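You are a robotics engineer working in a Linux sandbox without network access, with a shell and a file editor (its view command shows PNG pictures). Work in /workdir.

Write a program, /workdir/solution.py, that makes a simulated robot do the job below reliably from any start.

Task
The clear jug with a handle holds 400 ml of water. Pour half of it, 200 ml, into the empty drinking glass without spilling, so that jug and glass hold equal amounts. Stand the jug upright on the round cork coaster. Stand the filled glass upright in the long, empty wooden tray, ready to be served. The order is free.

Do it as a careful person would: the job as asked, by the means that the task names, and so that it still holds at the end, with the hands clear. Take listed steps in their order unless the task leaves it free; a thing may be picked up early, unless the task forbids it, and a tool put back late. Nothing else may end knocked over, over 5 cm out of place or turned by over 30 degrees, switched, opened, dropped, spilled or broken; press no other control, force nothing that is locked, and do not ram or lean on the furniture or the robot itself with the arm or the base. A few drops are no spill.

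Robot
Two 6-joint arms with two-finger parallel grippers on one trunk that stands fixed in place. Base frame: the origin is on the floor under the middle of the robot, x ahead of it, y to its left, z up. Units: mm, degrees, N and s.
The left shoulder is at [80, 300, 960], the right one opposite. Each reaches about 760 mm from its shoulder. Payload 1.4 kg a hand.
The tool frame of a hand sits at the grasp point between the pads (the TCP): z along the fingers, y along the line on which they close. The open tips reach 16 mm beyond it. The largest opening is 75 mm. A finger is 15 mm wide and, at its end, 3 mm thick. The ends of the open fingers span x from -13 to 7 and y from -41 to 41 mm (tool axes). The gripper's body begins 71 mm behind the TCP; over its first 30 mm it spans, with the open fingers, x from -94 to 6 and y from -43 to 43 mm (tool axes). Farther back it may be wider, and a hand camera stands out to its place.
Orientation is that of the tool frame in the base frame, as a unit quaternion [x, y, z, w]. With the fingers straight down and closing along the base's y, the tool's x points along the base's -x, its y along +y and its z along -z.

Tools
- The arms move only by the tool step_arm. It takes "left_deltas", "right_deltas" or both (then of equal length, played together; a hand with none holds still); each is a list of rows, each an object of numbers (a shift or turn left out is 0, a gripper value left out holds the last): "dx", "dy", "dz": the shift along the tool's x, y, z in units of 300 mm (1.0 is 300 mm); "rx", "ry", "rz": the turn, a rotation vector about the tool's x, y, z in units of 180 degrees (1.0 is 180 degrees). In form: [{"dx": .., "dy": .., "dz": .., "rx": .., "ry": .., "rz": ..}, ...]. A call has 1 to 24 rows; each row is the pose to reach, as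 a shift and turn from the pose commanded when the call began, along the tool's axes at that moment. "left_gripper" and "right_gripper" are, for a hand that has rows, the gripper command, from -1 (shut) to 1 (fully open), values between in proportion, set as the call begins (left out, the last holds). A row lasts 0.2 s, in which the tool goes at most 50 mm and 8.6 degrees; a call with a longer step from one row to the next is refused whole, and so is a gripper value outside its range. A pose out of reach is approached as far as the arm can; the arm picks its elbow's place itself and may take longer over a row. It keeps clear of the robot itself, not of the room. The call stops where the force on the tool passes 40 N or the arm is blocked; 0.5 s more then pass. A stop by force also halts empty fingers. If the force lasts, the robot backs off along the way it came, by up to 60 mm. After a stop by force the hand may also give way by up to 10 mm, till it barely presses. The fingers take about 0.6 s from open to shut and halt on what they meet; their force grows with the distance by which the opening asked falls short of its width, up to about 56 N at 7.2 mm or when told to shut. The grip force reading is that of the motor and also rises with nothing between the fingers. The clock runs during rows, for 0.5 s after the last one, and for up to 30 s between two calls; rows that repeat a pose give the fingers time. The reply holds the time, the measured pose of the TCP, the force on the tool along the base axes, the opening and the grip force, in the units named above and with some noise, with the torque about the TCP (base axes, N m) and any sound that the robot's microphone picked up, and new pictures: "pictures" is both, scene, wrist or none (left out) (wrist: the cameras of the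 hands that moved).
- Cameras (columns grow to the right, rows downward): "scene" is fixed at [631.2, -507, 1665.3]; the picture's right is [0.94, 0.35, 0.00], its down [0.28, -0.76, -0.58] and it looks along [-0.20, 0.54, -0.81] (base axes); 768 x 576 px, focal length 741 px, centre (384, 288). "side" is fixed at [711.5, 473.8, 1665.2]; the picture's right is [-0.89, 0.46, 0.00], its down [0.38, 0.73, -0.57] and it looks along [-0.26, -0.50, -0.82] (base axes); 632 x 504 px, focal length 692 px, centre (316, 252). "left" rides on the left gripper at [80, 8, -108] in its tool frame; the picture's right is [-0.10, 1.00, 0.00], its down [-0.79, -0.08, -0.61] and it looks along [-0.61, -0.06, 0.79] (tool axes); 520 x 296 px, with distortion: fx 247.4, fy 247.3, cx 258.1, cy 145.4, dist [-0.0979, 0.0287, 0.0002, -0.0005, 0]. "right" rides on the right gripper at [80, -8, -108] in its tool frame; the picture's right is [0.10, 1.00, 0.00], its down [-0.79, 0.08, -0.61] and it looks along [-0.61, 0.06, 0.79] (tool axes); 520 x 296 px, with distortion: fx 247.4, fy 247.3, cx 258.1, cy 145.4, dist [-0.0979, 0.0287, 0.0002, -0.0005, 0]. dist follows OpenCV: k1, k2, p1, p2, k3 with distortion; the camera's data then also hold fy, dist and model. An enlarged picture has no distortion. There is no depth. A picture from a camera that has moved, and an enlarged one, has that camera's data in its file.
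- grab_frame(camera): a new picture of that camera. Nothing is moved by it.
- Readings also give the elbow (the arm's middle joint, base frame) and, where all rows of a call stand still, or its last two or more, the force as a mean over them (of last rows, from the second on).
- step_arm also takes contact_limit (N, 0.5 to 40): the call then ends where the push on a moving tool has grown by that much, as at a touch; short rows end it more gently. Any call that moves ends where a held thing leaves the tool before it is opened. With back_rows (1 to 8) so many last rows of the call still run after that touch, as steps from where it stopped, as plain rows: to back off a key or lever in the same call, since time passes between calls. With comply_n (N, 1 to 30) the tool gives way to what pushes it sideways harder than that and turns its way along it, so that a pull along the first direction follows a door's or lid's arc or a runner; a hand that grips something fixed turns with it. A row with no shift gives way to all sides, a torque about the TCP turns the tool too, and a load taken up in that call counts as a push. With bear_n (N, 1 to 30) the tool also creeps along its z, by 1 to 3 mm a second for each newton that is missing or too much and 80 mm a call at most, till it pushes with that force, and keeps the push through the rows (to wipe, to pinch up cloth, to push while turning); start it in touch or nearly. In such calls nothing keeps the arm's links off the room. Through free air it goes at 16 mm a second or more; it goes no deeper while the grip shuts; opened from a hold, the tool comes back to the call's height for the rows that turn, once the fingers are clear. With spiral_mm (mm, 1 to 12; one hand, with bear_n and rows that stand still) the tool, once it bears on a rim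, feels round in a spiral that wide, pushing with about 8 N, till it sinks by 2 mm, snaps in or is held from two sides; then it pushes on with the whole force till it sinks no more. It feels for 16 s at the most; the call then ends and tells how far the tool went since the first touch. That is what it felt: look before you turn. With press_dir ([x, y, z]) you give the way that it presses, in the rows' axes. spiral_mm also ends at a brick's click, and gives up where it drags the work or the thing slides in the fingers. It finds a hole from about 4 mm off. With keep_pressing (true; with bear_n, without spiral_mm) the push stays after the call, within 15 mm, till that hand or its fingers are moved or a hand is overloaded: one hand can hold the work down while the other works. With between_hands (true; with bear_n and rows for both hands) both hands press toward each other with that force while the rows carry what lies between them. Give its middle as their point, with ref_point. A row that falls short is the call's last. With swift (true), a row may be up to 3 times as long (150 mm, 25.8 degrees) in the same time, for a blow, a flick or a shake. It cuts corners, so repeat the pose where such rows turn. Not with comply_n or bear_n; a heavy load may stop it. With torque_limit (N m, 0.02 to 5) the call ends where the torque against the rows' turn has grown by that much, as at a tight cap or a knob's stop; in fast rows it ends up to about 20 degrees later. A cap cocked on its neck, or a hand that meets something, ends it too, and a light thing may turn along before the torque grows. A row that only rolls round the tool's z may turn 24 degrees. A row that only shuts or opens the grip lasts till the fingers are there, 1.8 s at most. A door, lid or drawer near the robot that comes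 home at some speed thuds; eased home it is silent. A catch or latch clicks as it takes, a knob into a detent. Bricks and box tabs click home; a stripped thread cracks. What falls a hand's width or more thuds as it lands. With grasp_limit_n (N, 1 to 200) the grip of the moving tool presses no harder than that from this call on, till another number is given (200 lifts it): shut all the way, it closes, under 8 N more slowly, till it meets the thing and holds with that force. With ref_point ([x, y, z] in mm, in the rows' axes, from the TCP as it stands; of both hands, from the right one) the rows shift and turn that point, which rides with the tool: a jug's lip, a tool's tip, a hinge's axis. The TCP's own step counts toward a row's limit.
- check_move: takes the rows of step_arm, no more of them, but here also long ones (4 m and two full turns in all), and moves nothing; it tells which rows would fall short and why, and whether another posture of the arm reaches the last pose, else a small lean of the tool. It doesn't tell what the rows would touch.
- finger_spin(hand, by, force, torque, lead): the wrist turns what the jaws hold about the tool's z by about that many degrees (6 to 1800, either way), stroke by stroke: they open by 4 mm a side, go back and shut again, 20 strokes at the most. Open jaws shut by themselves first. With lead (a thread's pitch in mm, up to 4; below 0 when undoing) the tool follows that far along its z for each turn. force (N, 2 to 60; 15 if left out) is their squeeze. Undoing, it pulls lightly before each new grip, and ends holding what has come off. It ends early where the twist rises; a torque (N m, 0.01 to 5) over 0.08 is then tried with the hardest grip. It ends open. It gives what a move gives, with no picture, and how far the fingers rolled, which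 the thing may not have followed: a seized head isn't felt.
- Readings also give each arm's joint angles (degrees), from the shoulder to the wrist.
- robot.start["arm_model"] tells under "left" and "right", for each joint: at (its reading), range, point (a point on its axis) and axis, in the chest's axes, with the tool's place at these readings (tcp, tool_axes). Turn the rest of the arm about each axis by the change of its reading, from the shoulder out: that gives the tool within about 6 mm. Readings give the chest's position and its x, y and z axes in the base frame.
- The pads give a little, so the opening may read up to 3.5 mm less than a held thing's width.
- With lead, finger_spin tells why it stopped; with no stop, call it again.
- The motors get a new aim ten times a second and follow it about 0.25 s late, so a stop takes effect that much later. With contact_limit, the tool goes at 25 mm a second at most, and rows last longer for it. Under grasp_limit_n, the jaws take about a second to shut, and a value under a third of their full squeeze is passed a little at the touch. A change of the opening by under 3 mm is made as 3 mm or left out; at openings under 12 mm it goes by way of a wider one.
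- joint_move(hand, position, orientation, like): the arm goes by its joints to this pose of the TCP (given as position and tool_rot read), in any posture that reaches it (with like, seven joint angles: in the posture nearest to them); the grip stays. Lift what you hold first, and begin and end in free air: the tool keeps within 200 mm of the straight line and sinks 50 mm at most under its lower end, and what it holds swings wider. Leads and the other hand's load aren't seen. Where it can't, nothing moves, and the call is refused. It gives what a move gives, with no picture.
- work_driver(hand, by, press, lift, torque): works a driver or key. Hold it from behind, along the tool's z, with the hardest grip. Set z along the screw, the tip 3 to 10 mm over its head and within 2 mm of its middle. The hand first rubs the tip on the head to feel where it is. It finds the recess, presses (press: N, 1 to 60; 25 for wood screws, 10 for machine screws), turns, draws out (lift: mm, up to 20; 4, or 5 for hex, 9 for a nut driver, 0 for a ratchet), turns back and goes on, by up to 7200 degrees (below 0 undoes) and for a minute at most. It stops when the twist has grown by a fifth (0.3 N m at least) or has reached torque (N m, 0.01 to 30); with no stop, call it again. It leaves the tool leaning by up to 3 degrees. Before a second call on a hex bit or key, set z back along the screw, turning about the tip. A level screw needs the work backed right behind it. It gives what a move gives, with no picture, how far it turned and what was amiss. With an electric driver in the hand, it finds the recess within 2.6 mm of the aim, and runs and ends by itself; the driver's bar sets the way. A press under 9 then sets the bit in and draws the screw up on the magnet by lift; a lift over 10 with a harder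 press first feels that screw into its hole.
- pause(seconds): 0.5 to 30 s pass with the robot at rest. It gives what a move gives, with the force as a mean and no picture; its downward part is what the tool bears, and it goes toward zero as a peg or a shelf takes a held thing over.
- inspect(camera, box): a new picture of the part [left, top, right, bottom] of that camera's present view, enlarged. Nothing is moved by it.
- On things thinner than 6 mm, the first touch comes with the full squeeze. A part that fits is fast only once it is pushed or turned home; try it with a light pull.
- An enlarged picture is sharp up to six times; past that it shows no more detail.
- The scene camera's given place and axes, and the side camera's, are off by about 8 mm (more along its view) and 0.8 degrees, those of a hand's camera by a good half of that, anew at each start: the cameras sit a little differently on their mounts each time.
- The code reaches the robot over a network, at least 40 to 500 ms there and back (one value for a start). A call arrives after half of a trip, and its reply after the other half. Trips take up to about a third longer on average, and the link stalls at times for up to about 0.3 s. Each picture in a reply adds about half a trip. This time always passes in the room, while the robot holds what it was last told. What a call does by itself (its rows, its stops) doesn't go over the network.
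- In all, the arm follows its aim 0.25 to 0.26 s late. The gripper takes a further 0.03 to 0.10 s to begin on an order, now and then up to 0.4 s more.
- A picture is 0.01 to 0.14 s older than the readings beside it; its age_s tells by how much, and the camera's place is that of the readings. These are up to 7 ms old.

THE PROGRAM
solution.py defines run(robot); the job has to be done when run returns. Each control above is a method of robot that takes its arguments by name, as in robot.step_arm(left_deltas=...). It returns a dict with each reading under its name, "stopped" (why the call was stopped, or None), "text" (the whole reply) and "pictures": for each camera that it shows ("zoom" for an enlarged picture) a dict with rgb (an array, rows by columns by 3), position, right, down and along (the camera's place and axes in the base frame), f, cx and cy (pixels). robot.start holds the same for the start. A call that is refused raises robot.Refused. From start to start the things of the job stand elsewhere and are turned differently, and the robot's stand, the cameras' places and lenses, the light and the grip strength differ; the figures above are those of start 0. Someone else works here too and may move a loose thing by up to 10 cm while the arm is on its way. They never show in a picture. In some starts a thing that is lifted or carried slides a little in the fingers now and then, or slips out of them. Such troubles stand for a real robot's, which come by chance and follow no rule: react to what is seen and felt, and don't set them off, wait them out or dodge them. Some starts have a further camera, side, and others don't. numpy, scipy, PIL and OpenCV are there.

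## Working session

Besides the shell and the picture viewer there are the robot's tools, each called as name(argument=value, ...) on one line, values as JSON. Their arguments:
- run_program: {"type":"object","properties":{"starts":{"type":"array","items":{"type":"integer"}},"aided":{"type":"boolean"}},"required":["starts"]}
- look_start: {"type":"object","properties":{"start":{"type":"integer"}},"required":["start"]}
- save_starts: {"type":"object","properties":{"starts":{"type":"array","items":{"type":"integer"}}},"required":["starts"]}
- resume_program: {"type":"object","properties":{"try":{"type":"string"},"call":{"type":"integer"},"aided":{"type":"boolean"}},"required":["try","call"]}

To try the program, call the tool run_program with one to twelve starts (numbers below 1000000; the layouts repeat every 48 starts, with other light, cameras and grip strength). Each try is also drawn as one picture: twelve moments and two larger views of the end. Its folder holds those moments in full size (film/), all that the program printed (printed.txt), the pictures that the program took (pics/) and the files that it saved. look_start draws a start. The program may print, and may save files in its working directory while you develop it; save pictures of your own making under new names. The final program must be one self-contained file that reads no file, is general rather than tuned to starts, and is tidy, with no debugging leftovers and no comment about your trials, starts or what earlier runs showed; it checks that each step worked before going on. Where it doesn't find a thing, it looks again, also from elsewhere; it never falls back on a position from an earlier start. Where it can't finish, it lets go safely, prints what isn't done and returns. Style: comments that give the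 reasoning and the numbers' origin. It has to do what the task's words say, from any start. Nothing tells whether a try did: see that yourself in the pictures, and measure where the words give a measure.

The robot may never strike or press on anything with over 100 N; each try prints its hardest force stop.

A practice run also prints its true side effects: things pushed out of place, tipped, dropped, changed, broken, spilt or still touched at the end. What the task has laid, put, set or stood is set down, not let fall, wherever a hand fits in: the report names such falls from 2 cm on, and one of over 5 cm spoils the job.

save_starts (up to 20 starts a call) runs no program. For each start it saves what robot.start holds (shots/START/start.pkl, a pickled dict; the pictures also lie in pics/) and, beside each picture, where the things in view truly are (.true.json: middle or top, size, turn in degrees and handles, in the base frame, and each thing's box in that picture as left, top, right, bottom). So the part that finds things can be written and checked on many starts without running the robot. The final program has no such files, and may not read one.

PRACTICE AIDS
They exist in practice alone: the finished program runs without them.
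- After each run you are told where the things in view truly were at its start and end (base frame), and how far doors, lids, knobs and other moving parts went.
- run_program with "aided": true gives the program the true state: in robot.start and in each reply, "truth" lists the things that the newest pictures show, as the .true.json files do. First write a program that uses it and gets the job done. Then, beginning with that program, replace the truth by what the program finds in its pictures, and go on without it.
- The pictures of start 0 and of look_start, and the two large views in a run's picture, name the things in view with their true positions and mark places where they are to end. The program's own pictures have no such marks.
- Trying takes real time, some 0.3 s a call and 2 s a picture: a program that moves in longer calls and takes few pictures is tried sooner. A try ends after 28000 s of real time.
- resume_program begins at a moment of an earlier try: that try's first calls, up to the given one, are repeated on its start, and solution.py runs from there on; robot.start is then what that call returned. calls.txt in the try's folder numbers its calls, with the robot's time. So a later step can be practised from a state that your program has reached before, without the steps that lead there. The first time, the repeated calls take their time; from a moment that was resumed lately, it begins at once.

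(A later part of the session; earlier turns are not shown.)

```bash
cd /workdir; cat dev/trace.py; cat dev/ed.py; cat dev/lg.sh dev/flow.sh dev/sum.sh dev/mk.sh; cat dev/t_yaw.py; cat dev/refit.py
```

```text
# ---- development tracing (not part of the final program)
import pickle as _pk
np.set_printoptions(precision=1,suppress=True,linewidth=200,legacy='1.25')
_N={'jug':'water jug','glass':'tumbler','coaster':'coaster','tray':'string tray'}
_S=dict(n=0,t=0,truth=[],cam='',pic=0);_fits=[];_f=open('log.txt','w')
def _log(*a): print('%3d %5.1f'%(_S['n'],_S['t']),*a,file=_f,flush=True)
class _Counted:
    def __init__(s,robot): s.robot=robot;s.start=robot.start;s.Refused=robot.Refused
    def __getattr__(s,k):
        def f(**kw):
            _S['n']+=1;r=getattr(s.robot,k)(**kw);_S['t']=r.get('clock',_S['t'])
            if k=='inspect': _S.update(truth=r.get('truth',[]),cam=kw['camera'],pic=_S['n'])
            for l in r['text'].split('\n'):
                if 'reach' in l or 'sound' in l or 'heard' in l: _log('!!',l[:200])
            if r['stopped']: _log('!! STOP',r['stopped'].split(';')[0].split('(the')[0][10:])
            return r
        return f
def _err(name,pose,truth):
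    for t in truth:
        if t['name']==_N[name] and 'centre' in t:
            c=moved(pose,[{'jug':[18,0,84],'glass':[0,0,46],'coaster':[0,0,3],'tray':[0,0,20]}[name]])[0]
            return 'err %s tilt %.0f/%s'%((c-t['centre']).round().astype(int),np.degrees(np.arccos(min(1,pose[2,2]))),t['tilt'])+(' yaw %.0f'%wrapped(heading_of(pose)-t['yaw']) if name=='jug' else '')
    return ''
def _wrap(cls,m,after=None,before=None):
    g=getattr(cls,m)
    def f(*a,**k):
        if before: before(*a,**k)
        r=g(*a,**k)
        if after: after(r,*a) if m!="follow" else after(r,*a[:2])
        return r
    setattr(cls,m,f)
_wrap(View,'__init__',lambda r,s,*a:s.__dict__.update(_n=_S['pic'],_truth=_S['truth'],_cam=_S['cam']))
def _fit(r,s,name,guess,aside,*a):
    _fits.append(dict(n=s._n,cam=s._cam,name=name,guess=guess,args=(aside,*a),pose=r[0],rating=r[1],camera=s.camera.copy(),truth=s._truth,free=np.packbits(s.free)))
    _log('    fit',s._n,s._cam,name,'%.2f'%r[1],'s%.1f'%s.scale(r[0][:3,3]),'from guess',(r[0]-guess)[:3,3].round().astype(int),_err(name,r[0],s._truth))
_wrap(View,'fit',_fit)
_wrap(Job,'track',lambda r,s,*a:_log('  track',*['%s %s %s %d'%(k,v,s.places[k][:2,3].round().astype(int) if k in s.places else '',len(s.eyes.seers(k))) for k,v in r.items()],'off',*[c.offset.round().astype(int) for c in s.eyes.cameras]))
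_wrap(Eyes,'calibrate',lambda r,s,arm:_log('  mount',arm.side,s.mount_errors[arm][0],'%.2f'%s.mount_errors[arm][1]))
_wrap(Job,'locate',lambda r,s,arm,name,g,d:_log('  locate',name,'%.2f'%r[2],(r[0]-g)[:3,3].round().astype(int),_err(name,r[0],_S['truth'])))
def _water(r,s,name,pose):
    z,c=r;c=c.copy();o=[]
    for _ in range(2): i=c.argmax();o.append('%.1f:%.2f (%.0f ml)'%(z[i],c[i],volume(name,z[i])));c[abs(z-z[i])<4]=-1
    _log('  water',name,*o,[t['tilt'] for t in s._truth if t['name']=='water jug'])
_wrap(View,'water',_water)
def _miss(r,s,J):
    F=standing(*s.glass[:2,3],s.heading+180)
    _log('  mouth lip',moved(inverse(F)@J,[LIP])[0].round(),'miss %.0f tilt %.1f/%.1f lean %.0f'%(r,np.degrees(np.arccos(J[2,2])),s.tilt,s.lean),'slid',rotation_of(inverse(J)@s.arm.pose@inverse(s.hold.planned)).round())
_wrap(Pouring,'miss',_miss)
_wrap(Pouring,'strayed',lambda r,s:r and _log('STRAYED'))
_wrap(Pouring,'tip',lambda r,s,b,*k:_log('  tip %.1f'%b,'read %.1f'%np.degrees(np.arccos(s.hold.pose[2,2]))))
_wrap(Pouring,'run',None,lambda s,*a:_log('FILL'))
_wrap(Job,'review',lambda r,s:_log('  review',r,'foot',s.hold.pose[:3,3].round(),'tilt %.0f'%np.degrees(np.arccos(s.hold.pose[2,2])),'slid',rotation_of(s.hold.grip@inverse(s.hold.planned)).round()))
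_wrap(Job,'take',lambda r,s,h,p:_log('took',h.arm.opening),lambda s,h,p:_log('TAKE',h.name,h.arm.side,'handle' if h.by_handle else 'pitch %.0f'%np.degrees(np.arcsin(-h.grip[2,2]))))
_wrap(Planner,'delivery',lambda r,s,h,*a:_log('  landing room %.0f'%r[0],r[1][:3,3].round(),'lift %.0f lean %.0f'%(r[2][-1][2,3]-750,np.degrees(np.arccos(min(1,r[1][2,2]))))))
_wrap(Planner,'route',lambda r,s,arm,p:r[0]<6 and _log('  route room %.0f'%r[0]))
for _m in('clear','deliver','seek','lower'): _wrap(Job,_m,None,lambda s,*a,m=_m:_log(m.upper()))
_wrap(Job,'survey',lambda r,s:_log('SURVEYED off goal %.0f %.0f'%(s.off_goal('jug'),s.off_goal('glass')),'fills',np.round(s.fills),'poured %.0f'%s.poured))
_wrap(Job,'withdraw',None,lambda s:_log('WITHDRAW above aim %.0f'%(s.hold.arm.pose-s.hold.arm.target)[2,3],s.hold.pose[:3,3].round()))
_wrap(Arm,'relax',lambda r,s:_log('  relaxed',(s.pose-s.target)[:3,3].round()))
_wrap(View,'turned_held',lambda r,s,h:_log('WIDE',s._cam))
_wrap(Arm,'straight',lambda r,s,p:_S.get('low') and _log('    lag',(s.pose-s.target)[:3,3].round(1)))
_wrap(Job,'lower',None,lambda *a:_S.update(low=1));_wrap(Job,'withdraw',None,lambda *a:_S.update(low=0))
_wrap(Arm,'grip',None,lambda s,w:w==0 and _log('  closing at',(s.pose-s.target)[:3,3].round()))
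_wrap(Arm,'swing',lambda r,s,o:_log('    swing %.0f'%np.linalg.norm((s.frames(o)[-1]-s.pose)[:3,3])))
_wrap(Trouble,'__init__',lambda r,s,*a:_log('TROUBLE',a[0][:60]))
_run=run
def run(robot):
    try: _run(_Counted(robot))
    finally: _pk.dump(_fits,open('fits.pkl','wb'))
def _follow(r,s,path,**k):
    d=(s.pose-s.target)[:3,3]
    if np.linalg.norm(d)>14 or s.margin(s.order)<2: _log('    off aim',s.side,d.round(),'aim',s.aim.round(),'order',s.order.round())
_wrap(Arm,'follow',lambda r,s,path,**k:_follow(r,s,path))
def sub(p,a,b):
    s=open(p).read();assert s.count(a)==1,(p,a,s.count(a));open(p,'w').write(s.replace(a,b))
def cut(p,a,b,new):
    s=open(p).read();i=s.index(a);j=s.index(b,i) if b else len(s);open(p,'w').write(s[:i]+new+s[j:])
A,B,C,D,E=['/workdir/src/'+f+'.py' for f in('a_head','b_arm','c_plan','d_sight','e_job')]
T,M,O=['/workdir/dev/'+f+'.py' for f in('trace','mock','off')]
#!/bin/sh
# compact view of a run's log: lg.sh run from to
awk -v a=$2 -v b=$3 '$1>=a && $1<=b' $1/log.txt | grep -v -E "fit [0-9]+ (scene|side) (coaster|tray)" | awk '!($3=="fit" && ($5=="scene"||$5=="side") && substr($8,2)+0<1.3) && !($3=="fit" && $7<0.2)' | sed 's/coaster/c/;s/tray/t/;s/still/s/g;s/from guess/d/;s/\[ */[/g' | tr -s ' ' | cut -d' ' -f1,2,3- | cut -c1-140
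#!/bin/sh
for d in "$@"; do echo "== $d"; awk '$3=="FILL"{printf "\nFILL "} $3=="tip"{t=$4} $3=="water"&&$4=="glass"{split($5,a,":");sub(/\(/,"",$6);if(a[2]>0.2)printf "%.0fs/%s:%s%s ",$2,t,$6,(a[2]<0.35?"?":"");else printf "-"} END{print ""}' $d/log.txt; done
#!/bin/sh
# one compact paragraph for each run folder
for d in "$@"; do echo "== $d"; grep -E "TAKE|took|TROUBLE|!!|SEEK|route room|FILL" $d/log.txt | cut -c1-170 | awk '{n=$1;$1="";$2="";printf "%s:%s |",n,$0}END{print ""}' | tr -s ' '; grep SURVEYED $d/log.txt | tail -1; done
#!/bin/sh
cd /workdir; cat src/a_head.py src/b_arm.py src/c_plan.py src/d_sight.py src/e_job.py "$@" > solution.py; python -m py_compile solution.py && wc -l solution.py
exec(open('/workdir/dev/refit.py').read())
Y=np.arange(0,360,2)
for d in sorted(glob.glob('/workdir/runs/03[3-6]*'))+sorted(glob.glob('/workdir/runs/04[15-9]*')):
    try: F=load(d)
    except Exception as e: continue
    out=[];last=None
    for f in F:
        if f['name']!='jug' or f['rating']<0.18: continue
        t=[t for t in f['truth'] if t['name']=='water jug' and 'centre' in t]
        if not t or t[0]['tilt']>1 or t[0]['centre'][2]>842: continue
        a=f['args'];kind={18:'F',9:'c',7:'z'}.get(a[0])
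        if kind is None or a[2]==5: continue
        axis=np.array(t[0]['centre'][:2])-17.5*np.array([np.cos(np.radians(t[0]['yaw'])),np.sin(np.radians(t[0]['yaw']))])
        if np.linalg.norm(f['pose'][:2,3]-axis)>45: continue
        e=wrapped(heading_of(f['pose'])-t[0]['yaw']);s='%s%.0f'%(kind,e)
        if kind!='c':
            v=view_of(f);P=f['pose']@turn('z',Y-heading_of(f['pose']));r=v.rate('jug',P,1.0*v.scale(f['pose'][:3,3]),2)
            e2=wrapped(Y[r.argmax()]-t[0]['yaw'])
            if abs(e2-e)>4: s+='>%.0f'%e2
            other=r[abs(wrapped(Y-Y[r.argmax()]))>12].max();s+='(%.0f)'%(100*(r.max()-other))
        out.append(s)
    print(d[14:],*out)
"""helpers: load logged fits of a run with their pictures"""
import sys,pickle,glob,json
for f in('a_head','b_arm','c_plan','d_sight'): exec(open(f'/workdir/src/{f}.py').read())
np.set_printoptions(precision=1,suppress=True,linewidth=200,legacy='1.25')
_N={'jug':'water jug','glass':'tumbler','coaster':'coaster','tray':'string tray'}
def load(d):
    Z=dict(zip([int(l.split()[0]) for l in open(d+'/calls.txt') if 'inspect' in l],sorted(glob.glob(d+'/pics/*_zoom.png'),key=lambda f:int(f.split('/')[-1].split('_')[0]))))
    F=pickle.load(open(d+'/fits.pkl','rb'))
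    for f in F: f['file']=Z.get(f['n'])
    return F
def view_of(f):
    p=json.load(open(f['file'][:-4]+'.json'));p['rgb']=cv2.imread(f['file'])[...,::-1].copy();p['position']=np.array(p['position'])
    v=View(p);v.camera=f['camera'].copy();v.free=np.unpackbits(f['free'])[:v.free.size].reshape(v.free.shape);return v
def err(name,pose,truth):
    for t in truth:
        if t['name']==_N[name] and 'centre' in t:
            c=moved(pose,[{'jug':[18,0,84],'glass':[0,0,46],'coaster':[0,0,3],'tray':[0,0,20]}[name]])[0]
            return 'err %s tilt %.0f/%s'%((c-t['centre']).round().astype(int),np.degrees(np.arccos(min(1,pose[2,2]))),t['tilt'])+(' yaw %.0f'%wrapped(heading_of(pose)-t['yaw']) if name=='jug' else '')
    return ''
def draw(v,name,poses,size=None):
    im=v.rgb[...,::-1].clip(0,255).astype(np.uint8).copy()
    for P,c in zip(poses,[(0,255,0),(0,0,255),(255,0,255)]):
        for l in outline(name,v.eye(P),3):
            for u in v.pixels(P,l): cv2.circle(im,tuple(int(round(x)) for x in u),1,c,-1)
    return im
```

```bash
cd /workdir; dev/lg.sh runs/045_start23 0 155 | head -150
```

```text
 2 4.3 CLEAR
 9 12.1 fit 9 scene jug 0.51 s1.9 d [-2 -2 -4] err [-15 -3 0] tilt 1/0 yaw -0
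 10 12.1 fit 10 side jug 0.62 s1.7 d [-7 -5 -2] err [-13 -6 -6] tilt 1/0 yaw -0
 11 12.1 fit 11 scene glass 0.49 s3.2 d [-5 -1 -8] err [-13 -1 0] tilt 1/0
 12 12.1 fit 12 side glass 0.50 s2.8 d [-6 -2 -3] err [-16 -3 -4] tilt 0/0
 12 12.1 track c moved [348 -234] 2 t moved [641 37] 1 jug moved [539 -173] 2 glass moved [379 -23] 2 off [0 0 0] [-7 -1 1]
 12 12.1 SURVEYED off goal 200 191 fills [] poured 0
 14 26.2 mount right [7. 1.9 -5.8] 1.02
 15 26.2 fit 15 right jug 0.73 s0.9 d [23 12 3] err [4 4 1] tilt 4/0 yaw -1
 15 26.2 locate jug 0.73 [14 2 -1] err [-1 -1 -1] tilt 0/0 yaw -1
 15 26.2 water jug 70.0:0.75 (402 ml) 66.0:0.19 (379 ml) [0]
 16 26.2 track c s [348 -234] 2 t s [641 37] 1 jug s [539 -173] 2 glass s [379 -23] 2 off [0 0 0] [-7 -1 1]
 16 26.2 TAKE jug right pitch 52
 20 36.2 fit 20 right jug 0.42 s1.2 d [10 15 3] err [6 8 1] tilt 4/0 yaw -2
 20 36.2 locate jug 0.42 [3 2 5] err [1 1 4] tilt 0/0 yaw -2
 23 40.1 fit 23 right jug 0.39 s1.2 d [8 15 -1] err [6 10 2] tilt 4/0 yaw -2
 23 40.1 locate jug 0.39 [0 1 1] err [2 2 6] tilt 0/0 yaw -2
 25 40.1 track c s [363 -232] 2 t s [654 37] 1 jug s [552 -171] 2 glass s [393 -22] 2 off [12 0 -5] [7 0 0]
 27 47.8 closing at [0. -1. 3.]
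 29 50.6 relaxed [-0. -0. 0.]
 30 53.8 took 4.8
 30 53.8 DELIVER
 33 55.3 fit 32 scene jug 0.32 s1.7 d [2 3 -5] err [0 4 -1] tilt 0/3 yaw -6
 33 55.3 fit 33 side jug 0.49 s1.5 d [4 7 3] err [2 7 8] tilt 1/3 yaw -2
 35 55.3 track c s [365 -230] 2 t s [656 38] 1 glass s [395 -21] 2 off [13 1 -6] [10 1 -1]
 35 55.3 review True foot [556. -165. 773.] tilt 1 slid [-0. -1. -1.]
 35 55.3 landing room 22 [365. -230. 756.] lift 26 lean 0
 39 64.5 fit 38 scene jug 0.48 s1.7 d [-11 1 -7] err [-2 1 -4] tilt 5/4 yaw 0
 39 64.5 fit 39 side jug 0.41 s1.6 d [-6 1 -1] err [3 2 2] tilt 4/4 yaw 3
 41 64.5 track c s [365 -230] 2 t s [656 38] 1 glass s [395 -21] 2 off [13 1 -6] [10 1 -1]
 41 64.5 review True foot [460. -193. 776.] tilt 5 slid [5. -1. -2.]
 45 74.8 fit 44 scene jug 0.53 s1.8 d [-10 4 -5] err [-3 2 -6] tilt 4/3 yaw -1
 45 74.8 fit 45 side jug 0.61 s1.6 d [-5 0 -5] err [0 -2 -6] tilt 3/3 yaw 1
 47 74.8 track c None [365 -230] 2 t s [656 38] 1 glass s [395 -21] 2 off [13 1 -6] [10 1 -1]
 47 74.8 review True foot [362. -228. 773.] tilt 3 slid [6. -3. -4.]
 47 74.8 LOWER
 48 80.6 lag [2.2 1.7 5.1]
 49 82.2 lag [1.2 1.3 5.3]
 50 83.9 lag [1.6 1.9 5.1]
 51 85.5 lag [2.4 0.9 2.7]
 52 87.1 lag [2.3 0.7 5.8]
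 53 88.5 lag [2.8 1.2 10.4]
 54 91.5 WITHDRAW above aim 2 [367. -230. 752.]
 55 93.0 relaxed [-0. -0. 0.]
 58 98.0 CLEAR
 63 104.9 fit 63 scene jug 0.56 s2.0 d [1 0 2] err [4 6 0] tilt 1/0 yaw -2
 64 104.9 fit 64 side jug 0.57 s1.7 d [-3 -4 0] err [0 1 -1] tilt 0/0 yaw 0
 65 104.9 fit 65 side glass 0.51 s2.8 d [1 -1 -4] err [2 -1 -5] tilt 0/0
 65 104.9 track c None [365 -230] 2 t s [656 38] 2 jug s [371 -223] 2 glass s [395 -21] 2 off [13 1 -6] [10 1 -2]
 65 104.9 SURVEYED off goal 10 190 fills [402.] poured 0
 66 117.5 mount right [7. 1.9 -5.8] 1.02
 67 117.5 fit 67 right jug 0.52 s1.0 d [1 1 8] err [3 2 7] tilt 3/0 yaw -4
 67 117.5 locate jug 0.52 [-2 -10 2] err [1 -3 2] tilt 0/0 yaw -4
 67 117.5 water jug 70.8:0.99 (407 ml) 63.0:0.39 (361 ml) [0]
 69 117.5 track c None [365 -230] 2 t s [656 38] 2 jug s [371 -223] 2 glass s [395 -21] 2 off [13 1 -6] [10 0 -3]
 69 117.5 TAKE jug right handle
 73 126.8 fit 73 right jug 0.42 s1.2 d [-8 2 7] err [-6 -2 7] tilt 3/0 yaw 5
 73 126.8 locate jug 0.42 [-10 -4 2] err [-7 -3 3] tilt 0/0 yaw 5
 75 126.8 track c None [364 -235] 2 t s [655 34] 2 jug s [370 -227] 2 glass s [394 -25] 2 off [13 -3 -4] [9 -4 -1]
 77 134.7 closing at [0. -0. -0.]
 79 137.3 relaxed [0. -1. 0.]
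 80 140.0 took 15.3
 83 141.4 fit 82 scene jug 0.55 s1.7 d [-6 -11 1] err [-5 -3 2] tilt 5/4 yaw -1
 83 141.4 fit 83 side jug 0.56 s1.5 d [-6 -21 -8] err [-6 -12 -6] tilt 4/4 yaw 2
 85 141.4 track c None [358 -239] 2 t s [651 31] 2 glass s [389 -28] 2 off [9 -5 -1] [3 -7 0]
 85 141.4 review True foot [357. -241. 779.] tilt 4 slid [4. 1. -1.]
 89 149.7 fit 88 scene jug 0.54 s1.7 d [-12 -12 -9] err [-10 -7 -5] tilt 10/10 yaw -2
 89 149.7 fit 89 side jug 0.56 s1.6 d [-6 -9 2] err [-6 -2 6] tilt 11/10 yaw 1
 91 149.7 track c None [358 -239] 2 t s [651 31] 2 glass s [389 -28] 2 off [9 -5 -1] [3 -7 0]
 91 149.7 review True foot [417. -178. 794.] tilt 11 slid [9. 2. -2.]
 95 157.9 fit 94 scene jug 0.44 s1.7 d [-9 -34 -4] err [-9 -7 -5] tilt 17/19 yaw -3
 95 157.9 fit 95 side jug 0.54 s1.6 d [-4 -27 12] err [-6 1 11] tilt 19/19 yaw -3
 97 157.9 track c s [358 -239] 2 t s [651 31] 2 glass s [389 -28] 2 off [9 -5 -1] [3 -7 0]
 97 157.9 review True foot [483. -122. 806.] tilt 19 slid [18. 1. -11.]
 97 157.9 TROUBLE there is no room to pour
 97 157.9 CLEAR
 97 157.9 DELIVER
100 163.2 fit 99 scene jug 0.46 s1.8 d [-5 2 -6] err [-9 -7 -6] tilt 17/19 yaw -3
100 163.2 fit 100 side jug 0.56 s1.6 d [0 9 11] err [-6 1 10] tilt 19/19 yaw -3
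102 163.2 track c s [358 -239] 2 t s [651 31] 2 glass s [389 -28] 2 off [9 -5 -1] [3 -7 0]
102 163.2 review True foot [482. -124. 802.] tilt 19 slid [18. 1. -12.]
102 163.2 landing room 13 [358. -239. 766.] lift 52 lean 14
106 171.1 fit 105 scene jug 0.52 s1.8 d [-2 2 -4] err [-10 -8 -6] tilt 13/13 yaw -2
106 171.1 fit 106 side jug 0.53 s1.6 d [4 -2 -4] err [-7 -10 -5] tilt 14/13 yaw -2
108 171.1 track c None [358 -239] 2 t s [651 31] 2 glass s [389 -28] 2 off [9 -5 -1] [3 -7 -1]
108 171.1 review True foot [420. -187. 802.] tilt 14 slid [18. 3. -12.]
112 179.1 fit 111 scene jug 0.47 s1.8 d [4 2 5] err [-4 -3 1] tilt 14/13 yaw 1
112 179.1 fit 112 side jug 0.55 s1.6 d [4 -1 4] err [-5 -7 1] tilt 14/14 yaw 2
113 179.1 track c s [358 -239] 2 t s [651 31] 2 glass s [389 -28] 2 off [9 -5 -1] [3 -7 -1]
113 179.1 review True foot [360. -238. 805.] tilt 14 slid [18. 2. -13.]
113 179.1 LOWER
114 184.9 lag [0.7 -1.7 -3.4]
115 186.7 lag [-1.3 -0.7 -4.1]
116 188.5 lag [-1.4 0.4 -3.3]
117 190.2 lag [-1.2 1.2 0.7]
118 192.4 WITHDRAW above aim 1 [359. -237. 761.]
119 193.8 relaxed [0. -0. 0.]
127 206.3 fit 127 scene jug 0.54 s2.0 d [3 2 5] err [-2 -1 4] tilt 1/0 yaw -1
128 206.3 fit 128 side jug 0.59 s1.8 d [2 3 7] err [-6 -3 2] tilt 1/0 yaw 0
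128 206.3 track c None [358 -239] 2 t s [651 31] 2 jug s [369 -232] 2 glass s [389 -28] 2 off [9 -5 -1] [4 -7 -1]
128 206.3 SURVEYED off goal 13 191 fills [402. 407.] poured 0
129 219.5 mount right [7. 1.9 -5.8] 1.02
130 219.5 fit 130 right jug 0.66 s1.0 d [4 14 0] err [-3 7 0] tilt 4/0 yaw -2
130 219.5 locate jug 0.66 [-4 4 -2] err [-7 1 -2] tilt 0/0 yaw -2
130 219.5 water jug 69.2:0.62 (398 ml) 60.8:0.35 (347 ml) [0]
132 219.5 track c None [358 -239] 2 t s [651 31] 2 jug s [369 -232] 2 glass s [389 -28] 2 off [9 -5 -1] [4 -8 -2]
132 219.5 TAKE jug right handle
136 230.5 fit 136 right jug 0.36 s1.2 d [5 1 10] err [0 -4 8] tilt 4/0 yaw -2
136 230.5 locate jug 0.36 [6 -5 5] err [0 -5 4] tilt 0/0 yaw -2
139 234.3 fit 139 right jug 0.43 s1.2 d [-2 5 7] err [0 -4 9] tilt 3/0 yaw -1
139 234.3 locate jug 0.43 [0 0 1] err [1 -5 5] tilt 0/0 yaw -1
141 234.3 track c None [356 -237] 2 t s [649 33] 2 jug s [367 -231] 2 glass s [387 -26] 2 off [8 -3 -1] [2 -7 -3]
143 242.1 closing at [1. 2. 2.]
145 244.8 relaxed [-0. -1. 0.]
146 247.8 took 15.0
149 249.3 fit 148 scene jug 0.52 s1.7 d [-4 -8 -5] err [-7 -7 -3] tilt 2/2 yaw -2
149 249.3 fit 149 side jug 0.63 s1.6 d [-1 -10 -4] err [-4 -8 -2] tilt 2/2 yaw 0
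151 249.3 track c None [359 -239] 2 t s [652 31] 2 glass s [390 -28] 2 off [10 -5 -1] [4 -9 -2]
151 249.3 review True foot [368. -241. 777.] tilt 2 slid [2. -1. -7.]
151 249.3 TROUBLE there is no room to pour
151 249.3 CLEAR
151 249.3 DELIVER
154 255.0 fit 153 scene jug 0.55 s1.8 d [-2 -3 -3] err [-7 -7 -4] tilt 2/2 yaw -2
154 255.0 fit 154 side jug 0.63 s1.6 d [0 -5 -3] err [-4 -8 -3] tilt 2/2 yaw -0
```

```bash
cd /workdir; dev/sum.sh runs/045*; dev/flow.sh runs/045*
```

```text
== runs/045_start0
16: TAKE jug right pitch 52 |29: took 5.3 |35: !! STOP row 11 (right hand): the held thing left the tool |37: TROUBLE the right arm stopped: stopped in row 11 (right hand): the h |51: TAKE jug right pitch 60 |65: took 5.3 |112: TAKE jug right handle |127: took 14.9 |152: FILL |276: TAKE glass left pitch 35 |288: took 5.3 |
328 400.1 SURVEYED off goal 11 0 fills [388. 395. 404.] poured 199
== runs/045_start10
24: TAKE jug right pitch 45 |37: took 7.0 |90: TAKE jug right handle |105: took 15.0 |122: FILL |226: TAKE glass left pitch 20 |239: took 5.8 |
286 375.4 SURVEYED off goal 10 0 fills [383. 407.] poured 195
== runs/045_start18
17: TAKE jug right handle |18: route room -5 |31: TROUBLE the fingers missed the jug |44: TAKE jug right handle |52: TROUBLE the fingers missed the jug |65: TAKE jug right handle |73: TROUBLE the fingers missed the jug |86: TAKE jug right handle |94: TROUBLE the fingers missed the jug |
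 83 124.7 SURVEYED off goal 140 146 fills [402. 401. 401.] poured 0
== runs/045_start23
16: TAKE jug right pitch 52 |30: took 4.8 |69: TAKE jug right handle |80: took 15.3 |97: TROUBLE there is no room to pour |132: TAKE jug right handle |146: took 15.0 |151: TROUBLE there is no room to pour |182: TAKE jug right handle |194: took 15.0 |198: TROUBLE there is no room to pour |229: TAKE jug right handle |240: took 11.9 |245: TROUBLE there is no room to pour |
225 371.1 SURVEYED off goal 6 191 fills [402. 407. 398. 417.] poured 0
== runs/045_start25
20: TAKE jug right pitch 52 |35: took 6.7 |73: TAKE jug right handle |90: took 15.0 |112: FILL |362: TAKE glass right pitch 26 |375: took 8.3 |409: TAKE glass right pitch 26 |424: took 7.7 |458: TAKE glass right pitch 26 |473: took 8.3 |507: TAKE glass right pitch 26 |519: took 7.4 |552: TAKE glass right pitch 26 |563: took 7.0 |599: route room 0 |
609 752.7 SURVEYED off goal 7 0 fills [391. 401.] poured 196
== runs/045_start28
19: TAKE jug right pitch 60 |31: took 5.2 |82: TAKE jug right handle |96: took 15.2 |117: FILL |285: TAKE glass left pitch 26 |300: took 7.0 |
338 544.5 SURVEYED off goal 9 0 fills [398. 407.] poured 212
== runs/045_start0

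FILL -------229s/64.4:8? 230s/65.5:20 232s/66.6:37 234s/67.7:56 236s/68.8:77 238s/69.9:94 240s/71.0:112 242s/72.1:130 243s/73.1:145 245s/74.0:162 247s/74.4:175 249s/74.8:187? 250s/74.9:193 252s/75.1:199 257s/67.1:199 
== runs/045_start10

FILL -------203s/64.4:17 206s/65.5:38 208s/66.6:50 210s/67.7:68 213s/68.8:82 215s/69.9:102 217s/71.0:120 220s/72.1:134 222s/73.2:156 224s/73.8:171 227s/74.3:186 229s/74.4:202 235s/66.4:195 
== runs/045_start18

== runs/045_start23

== runs/045_start25

FILL -------188s/64.4:7? 190s/65.5:23 193s/66.6:29? 195s/67.7:57 197s/68.8:74 199s/69.9:89 201s/71.0:105 203s/72.1:123 206s/73.2:143 208s/74.0:159 210s/74.7:172 212s/75.1:181? 214s/75.5:202? 219s/67.5:191 219s/67.5:191 222s/69.5:191 224s/71.5:191 227s/72.2:191 229s/72.7:191 231s/73.1:191 234s/73.5:191 236s/74.0:191 238s/74.4:191 240s/74.8:198 245s/66.8:192 245s/66.8:192 248s/68.8:192 250s/70.8:192 252s/72.3:192 255s/72.7:192 257s/73.1:192 259s/73.5:192 261s/73.9:192 263s/74.4:192 266s/74.8:192 268s/75.2:199 273s/67.2:193 273s/67.2:193 276s/69.2:193 278s/71.2:193 280s/72.3:193 282s/72.7:193 285s/73.1:193 287s/73.6:193 289s/74.0:193 291s/74.4:193 293s/74.8:193 295s/75.2:192 297s/75.6:200 303s/67.6:194 303s/67.6:194 305s/69.6:194 308s/71.6:194 310s/72.4:194 312s/72.8:194 314s/73.1:194 317s/73.5:194 319s/73.9:194 321s/74.3:194 323s/74.7:194 325s/75.0:194 327s/75.4:201 332s/67.4:196 
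== runs/045_start28

FILL 232s/:258? 232s/:258? 237s/58.0:258? 241s/60.0:257? 245s/61.1:258? 248s/62.2:258? 252s/63.3:258? 256s/64.4:13? 259s/65.5:24 262s/66.6:44 266s/67.7:64 270s/68.8:86 273s/69.9:102 276s/71.0:121 280s/72.1:133 284s/73.2:155 287s/74.0:172 290s/74.5:182 294s/74.9:192 297s/75.2:198 301s/75.4:204 307s/67.4:194 307s/67.4:194 312s/69.4:195 316s/71.4:195 319s/72.5:195 322s/72.8:195 326s/73.2:195 330s/73.5:195 333s/73.9:195 337s/74.2:195 340s/74.6:195 344s/75.0:195 347s/75.3:196 351s/75.7:195 354s/76.0:199 358s/76.2:204 364s/68.2:212 
```

```bash
cd /workdir; cat dev/off.py; cat dev/mock.py; cat dev/mocks.sh; ls runs | tail -30; ls dev shots | head -120
```

```text
import sys,pickle,json,time;sys.path.insert(0,'dev')
for f in('a_head','b_arm','c_plan','d_sight'): exec(open(f'/workdir/src/{f}.py').read())
def layout(s):
    T={};d=pickle.load(open(f'/workdir/shots/{s}/start.pkl','rb'))
    for c in d['pictures']:
        for t in json.load(open(f'/workdir/shots/{s}/pics/000_{c}.true.json'))['things']:
            if 'centre' in t or t['name'] not in T: T[t['name']]=t
    P={}
    for k,n in(('jug','water jug'),('glass','tumbler'),('coaster','coaster'),('tray','string tray')):
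        c=T[n].get('centre',T[n].get('top'));P[k]=standing(c[0],c[1],T[n]['yaw'] if k!='glass' else 0)
    P['jug']=P['jug']@shift(-17.5,0,0)
    return d,P
PK={}
def PARK(a): return PK[a.side]
def setup(s):
    d,P=layout(s)
    class R: start=d
    L,A=Arm(R,'left'),Arm(R,'right');ey=Eyes(R,[L,A]);pl=Planner([L,A],{},ey.shown)
    for a in(L,A): PK[a.side]=pl.parking(a,[c.given[:3,3] for c in ey.cameras])
    for a in(L,A): a.aim=a.joints(PARK(a))
    pl.places=P
    return L,A,pl
np.set_printoptions(legacy='1.25')
def play(s,P2=None):
    L,A,pl=setup(s);P=pl.places;t=time.time();out=[];rs=[]
    if P2: P2(P)
    def go(arm,pose):
        rm,r=pl.route(arm,pose);rs.append(int(rm));arm.aim=r[-1]
    def take(h):
        go(h.arm,pl.viewpoint(h.arm,h.name,bearing((P[h.name]@h.grip)[:3,2])));go(h.arm,h.outside(P[h.name]@h.grip));h.arm.aim=h.arm.joints(P[h.name]@h.grip)
    def deliver(h,start,liking=None):
        sc,room,end,way=pl.landing(h,start,*pl.goals(h),liking);P[h.name]=end;o=h.outside(end@h.grip)
        h.arm.aim=h.arm.joints(shift(0,0,90)@o@turn('y',15) if h.by_handle else shift(0,0,15)@o);go(h.arm,PARK(h.arm))
        return 'r%d lift%d sw%d'%(room,way[-1][2,3]-750,wrapped(heading_of(end)-heading_of(start)))
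    try:
        for k in range(3):
            H=Hold(A,'jug',0.72,HANDLE_GRIP,P['jug'],True);h=pl.standing_room(H,P['jug']);out.append('h%d'%h)
            if h>0.8*GOOD: break
            lk=pl.handle_liking(H);hd=pl.pinch('jug',0.72,[A],lk);take(hd);out.append('[p%d %s]'%(np.degrees(np.arcsin(-hd.grip[2,2])).round(),deliver(hd,P['jug'],lk)))
        take(H);A.aim=A.joints(shift(0,0,30)@P['jug']@H.grip);J=P.pop('jug');hd,fl,_,way=pl.pour(H);P['jug']=J;R=pouring(P['glass'],hd,READY,fl,0);A.aim=A.joints(R@H.grip);del P['jug']
        out.append('pour %d %d r%d'%(hd,fl-750,pl.loaded(H,pouring(P['glass'],hd,POURING_TILTS,fl,0)).min()))
        js=pouring(P['glass'],hd,np.array([READY,50,80]),fl,0);w=pl.watch(L,H,js);out.append('w%.2f/%.2f a%d'%(pl.shown(L,w,moved(P['glass'],HULLS['glass'])),pl.shown(L,w,moved(js,HULLS['jug'][36:49]).reshape(-1,3)),wrapped(bearing(w[:3,2])-heading_of(js[-1]))));go(L,w);go(L,PARK(L));H.mass=.52;out.append('back '+deliver(H,R))
        g=pl.pinch('glass',.42,[L,A]);take(g);out.append('serve %s p%d %s'%(g.arm.side[0],np.degrees(np.arcsin(-g.grip[2,2])).round(),deliver(g,P['glass'])))
        out.append(str((inverse(P['tray'])@P['glass'])[:2,3].round().astype(int)))
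    except Trouble as e: out.append('TROUBLE '+str(e))
    return ' '.join(out)+' pk%d,%d'%tuple(a.joints(PARK(a))[0].round() for a in(L,A))+' routes %s t%.0f'%(sorted(rs)[:3],time.time()-t)
if __name__=='__main__':
  for s in range(36): print(s,play(s))
"""Stand-in robot for smoke tests: python mock.py start [event...]; events: call:move:name:dx:dy, call:slip, call:stop, blind:name, noside"""
import sys,os,pickle,json,time
os.makedirs('/tmp/mock%d'%os.getpid(),exist_ok=True);os.chdir('/tmp/mock%d'%os.getpid())
exec(open('/workdir/solution.py').read())
sys.path.insert(0,'/workdir/dev')
from off import layout
FR=0.7*Arm.FRICTION
class Mock:
    class Refused(Exception): pass
    def __init__(s,start,events):
        s.start,s.P=layout(start);s.ev=[e.split(':') for e in events];s.n=0;s.t=0;s.water=0;s.spill=0
        if ['noside'] in s.ev: s.start['pictures'].pop('side')
        s.A={k:Arm(s,k) for k in('left','right')};s.q={k:a.order for k,a in s.A.items()};s.op={k:75 for k in s.A};s.held=None;s.fr={k:np.zeros(6) for k in s.A}
        s.mount={k:inverse(a.pose)@View(s.start['pictures'][k]).camera for k,a in s.A.items()};s.pose={k:a.pose for k,a in s.A.items()};s.pl=Planner(list(s.A.values()),s.P,None);s.worst=99
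    def rest(s,name,p):
        if name=='jug': return 756 if distance(p,s.P['coaster'])<50 else 750
        return 754 if (abs((inverse(s.P['tray'])@p)[:2,3])<[121,61]).all() else 750
    def settle(s,k):
        a=s.A[k];Q=s.q[k]-s.fr[k];s.pose[k]=a.frames(Q)[-1]
        if s.held and s.held[0]==k:
            _,name,g=s.held;m={'jug':.72-s.water/1000,'glass':.22+s.water/1000}[name];at=(inverse(g)@WEIGHS_AT[name])[:3]
            for f in np.linspace(1,0,41):
                q=Q
                for _ in range(4): q=Q-a.sag(q,m*f,at)
                s.pose[k]=a.frames(q)[-1];s.P[name]=s.pose[k]@inverse(g)
                if s.P[name][2,3]>=s.rest(name,s.P[name]): break
    def flow(s,dt):
        s.t+=dt;J=s.P['jug'];tilt=np.degrees(np.arccos(min(1,J[2,2])))
        for _ in range(int(dt*20)):
            d=max(0,(tilt-64)*18-s.water-s.spill)/1.5/20
            if np.linalg.norm(moved(J,[LIP])[0,:2]-s.P['glass'][:2,3])<30: s.water+=d
            else: s.spill+=d
    def drop(s):
        k,name,g=s.held;p=s.P[name];print('   mock: released',name,'height %.0f'%(p[2,3]-s.rest(name,p)),'t %.0f'%s.t,'call',s.n,'tilt %.0f'%np.degrees(np.arccos(min(1,p[2,2]))));s.P[name]=standing(*p[:2,3],heading_of(p),s.rest(name,p));s.held=None
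    def reply(s,stopped=None):
        r=dict(stopped=stopped,text='',clock=s.t,pictures={})
        for k in s.A: r.update({k+'_position':s.pose[k][:3,3].tolist(),k+'_tool_rot':Rotation.from_matrix(s.pose[k][:3,:3]).as_quat(),k+'_opening':s.op[k],k+'_joint angles':[0]*7})
        return r
    def tick(s):
        s.n+=1;now=time.process_time();s.flow(0.2+min(30,now-getattr(s,'cpu',now)));out=None
        for e in s.ev:
            if e[0].isdigit() and int(e[0])<=s.n and e[1]=='move': s.P[e[2]]=shift(float(e[3]),float(e[4]),0)@s.P[e[2]];e[0]='x';print('   mock: moved',e[2])
    def step_arm(s,**kw):
        s.tick();k='left' if 'left_deltas' in kw else 'right';a=s.A[k];base=a.frames(s.q[k])[-1];last=base;stopped=None;rows=kw[k+'_deltas'];assert 1<=len(rows)<=24
        if k+'_gripper' in kw:
            w=(kw[k+'_gripper']+1)*37.5;assert -1e-9<=w<=75+1e-9
            if s.held and s.held[0]==k and w>20: s.drop()
            s.op[k]=w
            if w<1:
                for name in('jug','glass'):
                    p=(inverse(s.P[name])@s.pose[k])[:3,3]
                    if abs(np.hypot(*p[:2])-38)<15 and -25<p[2]-HEIGHTS[name]<3: s.held=(k,name,inverse(s.P[name])@s.pose[k]);s.op[k]=8
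                    if name=='jug' and np.linalg.norm(p-[80,6,98])<14: s.held=(k,name,inverse(s.P[name])@s.pose[k]);s.op[k]=15
        for i,row in enumerate(rows):
            T=shift(*[300*row.get(c,0) for c in('dx','dy','dz')]);T[:3,:3]=Rotation.from_rotvec([np.pi*row.get(c,0) for c in('rx','ry','rz')]).as_matrix();T=base@T;d=inverse(last)@T
            if np.linalg.norm(d[:3,3])>50 or np.degrees(Rotation.from_matrix(d[:3,:3]).magnitude())>8.6: raise s.Refused('long row')
            last=T;q=a.joints(T);s.fr[k]=np.clip(s.fr[k]+q-s.q[k],-FR,FR);s.q[k]=q;s.settle(k);s.flow(.2)
            gap=s.pl.gap(a.balls(a.joints(s.pose[k])),Arm.RADII,[n for n in('jug','glass') if np.linalg.norm((inverse(s.P[n])@s.pose[k])[:3,3]-[0,0,100])<150])
            if gap<min(s.worst,0): s.worst=gap;print('   mock: touch',s.n,round(float(gap)))
            for e in s.ev:
                if e[0].isdigit() and int(e[0])<=s.n and i>=len(rows)//2 and len(rows)>2:
                    if e[1]=='slip' and s.held and s.held[0]==k: s.drop();s.op[k]=0;stopped='left the tool';e[0]='x'
                    if e[1]=='slide' and s.held and s.held[0]==k: s.held=(k,s.held[1],s.held[2]@turn('y',float(e[2])));e[0]='x';print('   mock: slid',s.n,s.held[1])
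                    if e[1]=='stop': stopped='blocked';e[0]='x'
            if stopped: s.q[k]=a.joints(s.pose[k]);s.settle(k);break
        s.flow(.5);s.cpu=time.process_time();return s.reply(stopped)
    def pause(s,seconds): s.tick();s.flow(seconds);s.cpu=time.process_time();return s.reply()
    def joint_move(s,hand,position,orientation,like):
        s.tick();T=shift(*position);T[:3,:3]=Rotation.from_quat(orientation).as_matrix();q=s.A[hand].joints(T);s.fr[hand]=np.clip(s.fr[hand]+q-s.q[hand],-FR,FR);s.q[hand]=q;s.settle(hand);s.flow(1);s.cpu=time.process_time();return s.reply()
    def inspect(s,camera,box):
        s.tick();p=dict(s.start['pictures'][camera]);h,w=p['rgb'].shape[:2];z=min(w/(box[2]-box[0]),h/(box[3]-box[1]))
        p.update(f=p['f']*z,cx=w/2+z*(p['cx']-(box[0]+box[2])/2),cy=h/2+z*(p['cy']-(box[1]+box[3])/2))
        if camera in s.A: C=s.pose[camera]@s.mount[camera];p.update(right=C[:3,0],down=C[:3,1],along=C[:3,2],position=C[:3,3])
        v=View(p,np.array({'scene':[15,-10,0],'side':[-5,12,0]}.get(camera,0)));im=np.full((h,w,3),70,np.uint8)
        def line(P,l,c=(190,190,190),fill=False):
            if (moved(inverse(v.camera)@P,l)[:,2]<20).any(): return
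            u=[(v.pixels(P,l)*16).astype(np.int32)];cv2.fillPoly(im,u,c,cv2.LINE_AA,4) if fill else cv2.polylines(im,u,False,c,1,cv2.LINE_AA,4)
        for name in('coaster','tray','jug','glass'):
            if ['blind',name] in s.ev and camera not in s.A: continue
            P=s.P[name];L=outline(name,v.eye(P),3)
            if name in('coaster','tray'): line(P,L[0],(170,125,75),True)
            for l in L: line(P,l)
            if name in FLOORS and P[2,2]>.99:
                z=np.arange(FLOORS[name],90,.1);lv=np.interp(s.water if name=='glass' else 400-s.water-s.spill,[volume(name,k) for k in z],z);line(P,round_points(np.interp(lv,*WALLS[name])-THICK,np.arange(0,361,6),lv))
        if camera in s.A:
            for l in finger_lines(s.op[camera]): line(s.pose[camera],l,(0,0,0))
        p['rgb']=(im+np.random.normal(0,4,im.shape)).clip(0,255).astype(np.uint8);s.cpu=time.process_time()
        return dict(stopped=None,text='',pictures={'zoom':p})
m=Mock(int(sys.argv[1]),sys.argv[2:]);t=time.time();run(m)
print('end: calls',m.n,'t %.0f'%m.t,'cpu %.0f'%(time.time()-t),'water %.0f spill %.0f'%(m.water,m.spill),'jug off %.0f'%distance(m.P['jug'],m.P['coaster']),'glass',(inverse(m.P['tray'])@m.P['glass'])[:2,3].round(),os.getcwd())
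#!/bin/bash
cd /workdir; for e in "$@"; do (echo "$e: $(python dev/mock.py $e 2>&1 | tail -14 | sed 's/mock: //;s/released/rel/;s/height/h/' | tr '\n' '|' | tr -s ' ')") & if [ $(jobs -r | wc -l) -ge 2 ]; then wait -n; fi; done; wait
033_start0
033_start2
033_start4
033_start7
033_start8
033_start9
034_start2
036_start10
036_start12
036_start2
036_start9
037_start10
038_start10
039_start10
040_start10
041_start10
041_start11
041_start16
041_start25
041_start28
041_start3
042_start10
043_start10
044_start10
045_start0
045_start10
045_start18
045_start23
045_start25
045_start28
dev:
aik.py
arm.py
base.py
cal1.py
cal2.py
cal3.py
cal4.py
data.py
dbg.py
e1.py
e2.py
e3.py
e4.py
e5.py
e6.py
e7.py
e8.py
ed.py
eng0.py
eng1.py
ev.py
ev1.py
ev2.py
ev3.py
ev4.py
ev5.py
ev6.py
ev7.py
exp_body.py
exp_dump.py
exp_fric.py
flow.sh
job_aided.py
lg.sh
mk.sh
mock.py
mocks.sh
mont.py
off.py
off2.py
off3.py
pics.py
refit.py
slide.py
src_031
src_033
src_035
src_041
src_aided
src_mid
sum.sh
summ.py
t1.py
t2.py
t_blk.py
t_obl.py
t_show.py
t_steep.py
t_yaw.py
topv.py
trace.py
wide1.py
ws.py
ws2.py
ws3.py
ws4.py
ws5.py
x_block.py

shots:
0
1
10
1017
105
11
12
13
14
15
153
16
17
18
19
2
20
20002
201
21
22
23
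24
25
26
27
28
29
3
30
31
32
33
34
35
4
48
49
5
50
5001
57
6
60
7
8
9
96
```

```bash
cd /workdir; dev/lg.sh runs/045_start25 335 460 | head -120
```

```text
335 352.7 fit 334 scene jug 0.44 s1.7 d [1 3 -5] err [0 7 -4] tilt 2/2 yaw -1
335 352.7 fit 335 side jug 0.41 s1.6 d [7 -8 -23] err [4 -2 -22] tilt 4/2 yaw 1
338 352.7 fit 338 scene glass 0.46 s3.2 d [1 2 0] err [3 7 -4] tilt 0/0
338 352.7 track c s [408 -199] 2 t s [759 -85] 2 glass s [536 32] 2 off [3 -3 -3] [-6 -7 -21]
338 352.7 review True foot [408. -197. 789.] tilt 2 slid [2. 0. -1.]
338 352.7 LOWER
339 358.8 lag [0.4 -0.5 0.1]
340 360.3 lag [0.8 -0.7 0.8]
341 361.6 lag [0.6 -0.7 0.7]
342 362.9 lag [1.2 -0.9 1.5]
343 364.4 lag [1.9 0. 5.7]
344 366.6 WITHDRAW above aim 2 [411. -199. 753.]
345 367.9 relaxed [-0. 0. -0.]
348 373.5 CLEAR
353 379.1 fit 353 scene jug 0.55 s1.8 d [-2 2 -3] err [3 5 -3] tilt 1/0 yaw -1
354 379.1 fit 354 side jug 0.38 s1.9 d [2 -2 -14] err [4 2 -20] tilt 1/0 yaw 0
355 379.1 fit 355 side jug 0.34 s2.0 d [-1 0 3] err [-12 37 0] tilt 1/0 yaw -5
357 379.1 fit 357 scene glass 0.45 s3.2 d [0 3 -1] err [3 7 -5] tilt 0/0
357 379.1 track c s [408 -199] 2 t s [759 -85] 2 jug s [414 -201] 2 glass s [536 32] 2 off [3 -3 -3] [-5 -9 -21]
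357 379.1 SURVEYED off goal 7 181 fills [391. 401.] poured 196
358 394.5 mount right [9.6 -1.2 -1.6] 0.94
359 394.5 fit 359 right glass 0.63 s1.4 d [-3 -8 -2] err [2 -6 -2] tilt 0/0
359 394.5 locate glass 0.63 [-2 -8 -2] err [2 -6 -2] tilt 0/0
362 394.5 fit 362 scene glass 0.46 s3.2 d [0 2 0] err [3 7 -4] tilt 0/0
362 394.5 track c s [408 -199] 2 t s [759 -85] 2 jug s [414 -201] 2 glass s [536 32] 2 off [3 -3 -3] [-5 -9 -22]
362 394.5 TAKE glass right pitch 26
366 405.2 fit 366 right glass 0.30 s2.3 d [-4 6 -3] err [1 1 -4] tilt 2/0
366 405.2 locate glass 0.30 [2 3 -5] err [4 0 -6] tilt 0/0
369 405.2 fit 369 scene glass 0.31 s3.2 d [-1 6 -5] err [1 4 -6] tilt 0/0
370 405.2 track c None [407 -203] 2 t s [757 -89] 2 jug s [413 -204] 2 glass s [535 28] 2 off [2 -5 -5] [-6 -12 -23]
372 413.5 closing at [0. 2. -1.]
374 416.2 relaxed [-1. 0. 1.]
375 420.4 took 8.3
375 420.4 DELIVER
378 421.7 fit 377 scene glass 0.20 s2.8 d [2 -5 -4] err [2 2 -1] tilt 5/2
378 421.7 fit 378 side glass 0.36 s2.6 d [3 -10 -19] err [4 -6 -17] tilt 1/2
380 421.7 track c None [407 -202] 2 t s [757 -88] 2 jug s [414 -204] 2 off [2 -5 -5] [-6 -13 -24]
380 421.7 review True foot [532. 18. 803.] tilt 1 slid [-0. 2. 0.]
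380 421.7 landing room 29 [536. 29. 750.] lift 62 lean 0
384 427.6 fit 383 scene glass 0.20 s2.8 d [3 7 -4] err [1 4 -4] tilt 3/0
384 427.6 fit 384 side glass 0.40 s2.6 d [3 -3 -15] err [3 -7 -16] tilt 0/0
386 427.6 track c None [407 -202] 2 t s [757 -88] 2 jug s [414 -204] 2 off [2 -5 -5] [-6 -13 -25]
386 427.6 review True foot [534. 27. 810.] tilt 0 slid [-0. 2. 0.]
386 427.6 LOWER
387 433.5 lag [1.8 0.8 1.3]
388 435.0 lag [0.6 0.7 0.4]
389 436.5 lag [1.1 0.4 1.6]
390 437.8 lag [1.3 0.4 2.3]
391 439.1 lag [2.5 0.7 4.9]
392 441.7 WITHDRAW above aim 2 [538. 30. 746.]
393 443.0 relaxed [0. -0. 0.]
396 447.8 CLEAR
401 454.4 fit 401 side jug 0.35 s1.9 d [-1 0 -1] err [-4 4 -4] tilt 2/0 yaw -1
403 454.4 fit 403 side jug 0.34 s2.0 d [-1 -1 2] err [-12 31 -2] tilt 1/0 yaw -5
404 454.4 fit 404 scene glass 0.46 s3.2 d [-1 4 -1] err [2 5 -5] tilt 0/0
405 454.4 fit 405 side glass 0.49 s3.2 d [4 -1 -13] err [3 -7 -7] tilt 2/0
405 454.4 track c s [407 -202] 2 t s [757 -88] 2 jug s [414 -204] 2 glass s [542 36] 2 off [2 -5 -5] [-5 -12 -26]
405 454.4 SURVEYED off goal 7 176 fills [391. 401.] poured 196
406 469.0 mount right [9.6 -1.2 -1.6] 0.94
407 469.0 fit 407 right glass 0.56 s1.4 d [-9 -3 -5] err [-4 -5 -5] tilt 3/0
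407 469.0 locate glass 0.56 [-2 -5 -4] err [2 -6 -4] tilt 0/0
409 469.0 track c None [407 -202] 2 t s [757 -88] 2 jug s [414 -204] 2 glass s [542 36] 2 off [2 -5 -5] [-5 -12 -26]
409 469.0 TAKE glass right pitch 26
413 478.3 fit 413 right glass 0.30 s2.2 d [-5 10 -2] err [-1 5 -4] tilt 2/0
413 478.3 locate glass 0.30 [1 8 -4] err [3 4 -6] tilt 0/0
416 481.7 fit 416 right glass 0.29 s2.4 d [-5 2 2] err [0 5 -4] tilt 2/0
416 481.7 locate glass 0.29 [0 0 0] err [3 4 -6] tilt 0/0
419 481.7 fit 419 scene glass 0.33 s3.2 d [-2 6 -5] err [2 2 -5] tilt 0/0
419 481.7 track c None [407 -204] 2 t s [756 -90] 2 jug s [413 -206] 2 glass s [541 34] 2 off [1 -6 -6] [-6 -14 -27]
421 489.5 closing at [-1. -1. -2.]
423 492.0 relaxed [-1. 1. 1.]
424 496.1 took 7.7
424 496.1 DELIVER
427 497.5 fit 426 scene glass 0.20 s2.8 d [5 2 -5] err [1 4 -2] tilt 6/3
427 497.5 fit 427 side glass 0.33 s2.6 d [0 -6 -19] err [0 -6 -16] tilt 1/3
429 497.5 track c None [406 -201] 2 t s [757 -87] 2 jug s [413 -203] 2 off [2 -5 -4] [-6 -13 -27]
429 497.5 review True foot [535. 28. 802.] tilt 1 slid [-0. 1. 0.]
429 497.5 landing room 28 [541. 37. 750.] lift 62 lean 0
433 503.6 fit 432 scene glass 0.20 s2.8 d [7 8 1] err [2 2 0] tilt 3/3
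433 503.6 fit 433 side glass 0.35 s2.6 d [4 -2 -14] err [0 -8 -15] tilt 0/3
435 503.6 track c None [406 -201] 2 t s [757 -87] 2 jug s [413 -203] 2 off [2 -5 -4] [-6 -13 -28]
435 503.6 review True foot [540. 36. 807.] tilt 0 slid [-0. 2. 0.]
435 503.6 LOWER
436 509.7 lag [-1.1 0.3 1.2]
437 511.0 lag [-0.7 0.8 2.1]
438 512.5 lag [0.1 -0.3 3.2]
439 513.9 lag [-1. -0.2 2.1]
440 515.2 lag [0.6 0.9 6.2]
441 517.8 WITHDRAW above aim 2 [542. 38. 747.]
442 519.1 relaxed [-0. 0. 0.]
445 523.9 CLEAR
450 530.4 fit 450 side jug 0.36 s1.9 d [2 -3 -17] err [4 -4 -25] tilt 1/0 yaw 1
451 530.4 fit 451 side jug 0.34 s2.0 d [-1 0 -1] err [-12 32 -7] tilt 0/0 yaw -5
453 530.4 fit 453 scene glass 0.44 s3.2 d [-2 7 -4] err [2 5 -5] tilt 0/0
454 530.4 fit 454 side glass 0.47 s3.2 d [5 -1 -16] err [2 -6 -11] tilt 2/0
454 530.4 track c s [406 -201] 2 t s [757 -87] 2 jug s [413 -203] 2 glass s [550 48] 2 off [2 -5 -4] [-5 -12 -29]
454 530.4 SURVEYED off goal 7 171 fills [391. 401.] poured 196
455 545.1 mount right [9.6 -1.2 -1.6] 0.94
456 545.1 fit 456 right glass 0.53 s1.4 d [-5 -4 -5] err [-1 -4 -5] tilt 1/0
456 545.1 locate glass 0.53 [-2 -4 -4] err [1 -4 -4] tilt 0/0
458 545.1 track c None [406 -201] 2 t s [757 -87] 2 jug s [413 -203] 2 glass s [550 48] 2 off [2 -5 -4] [-5 -11 -28]
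458 545.1 TAKE glass right pitch 26
```

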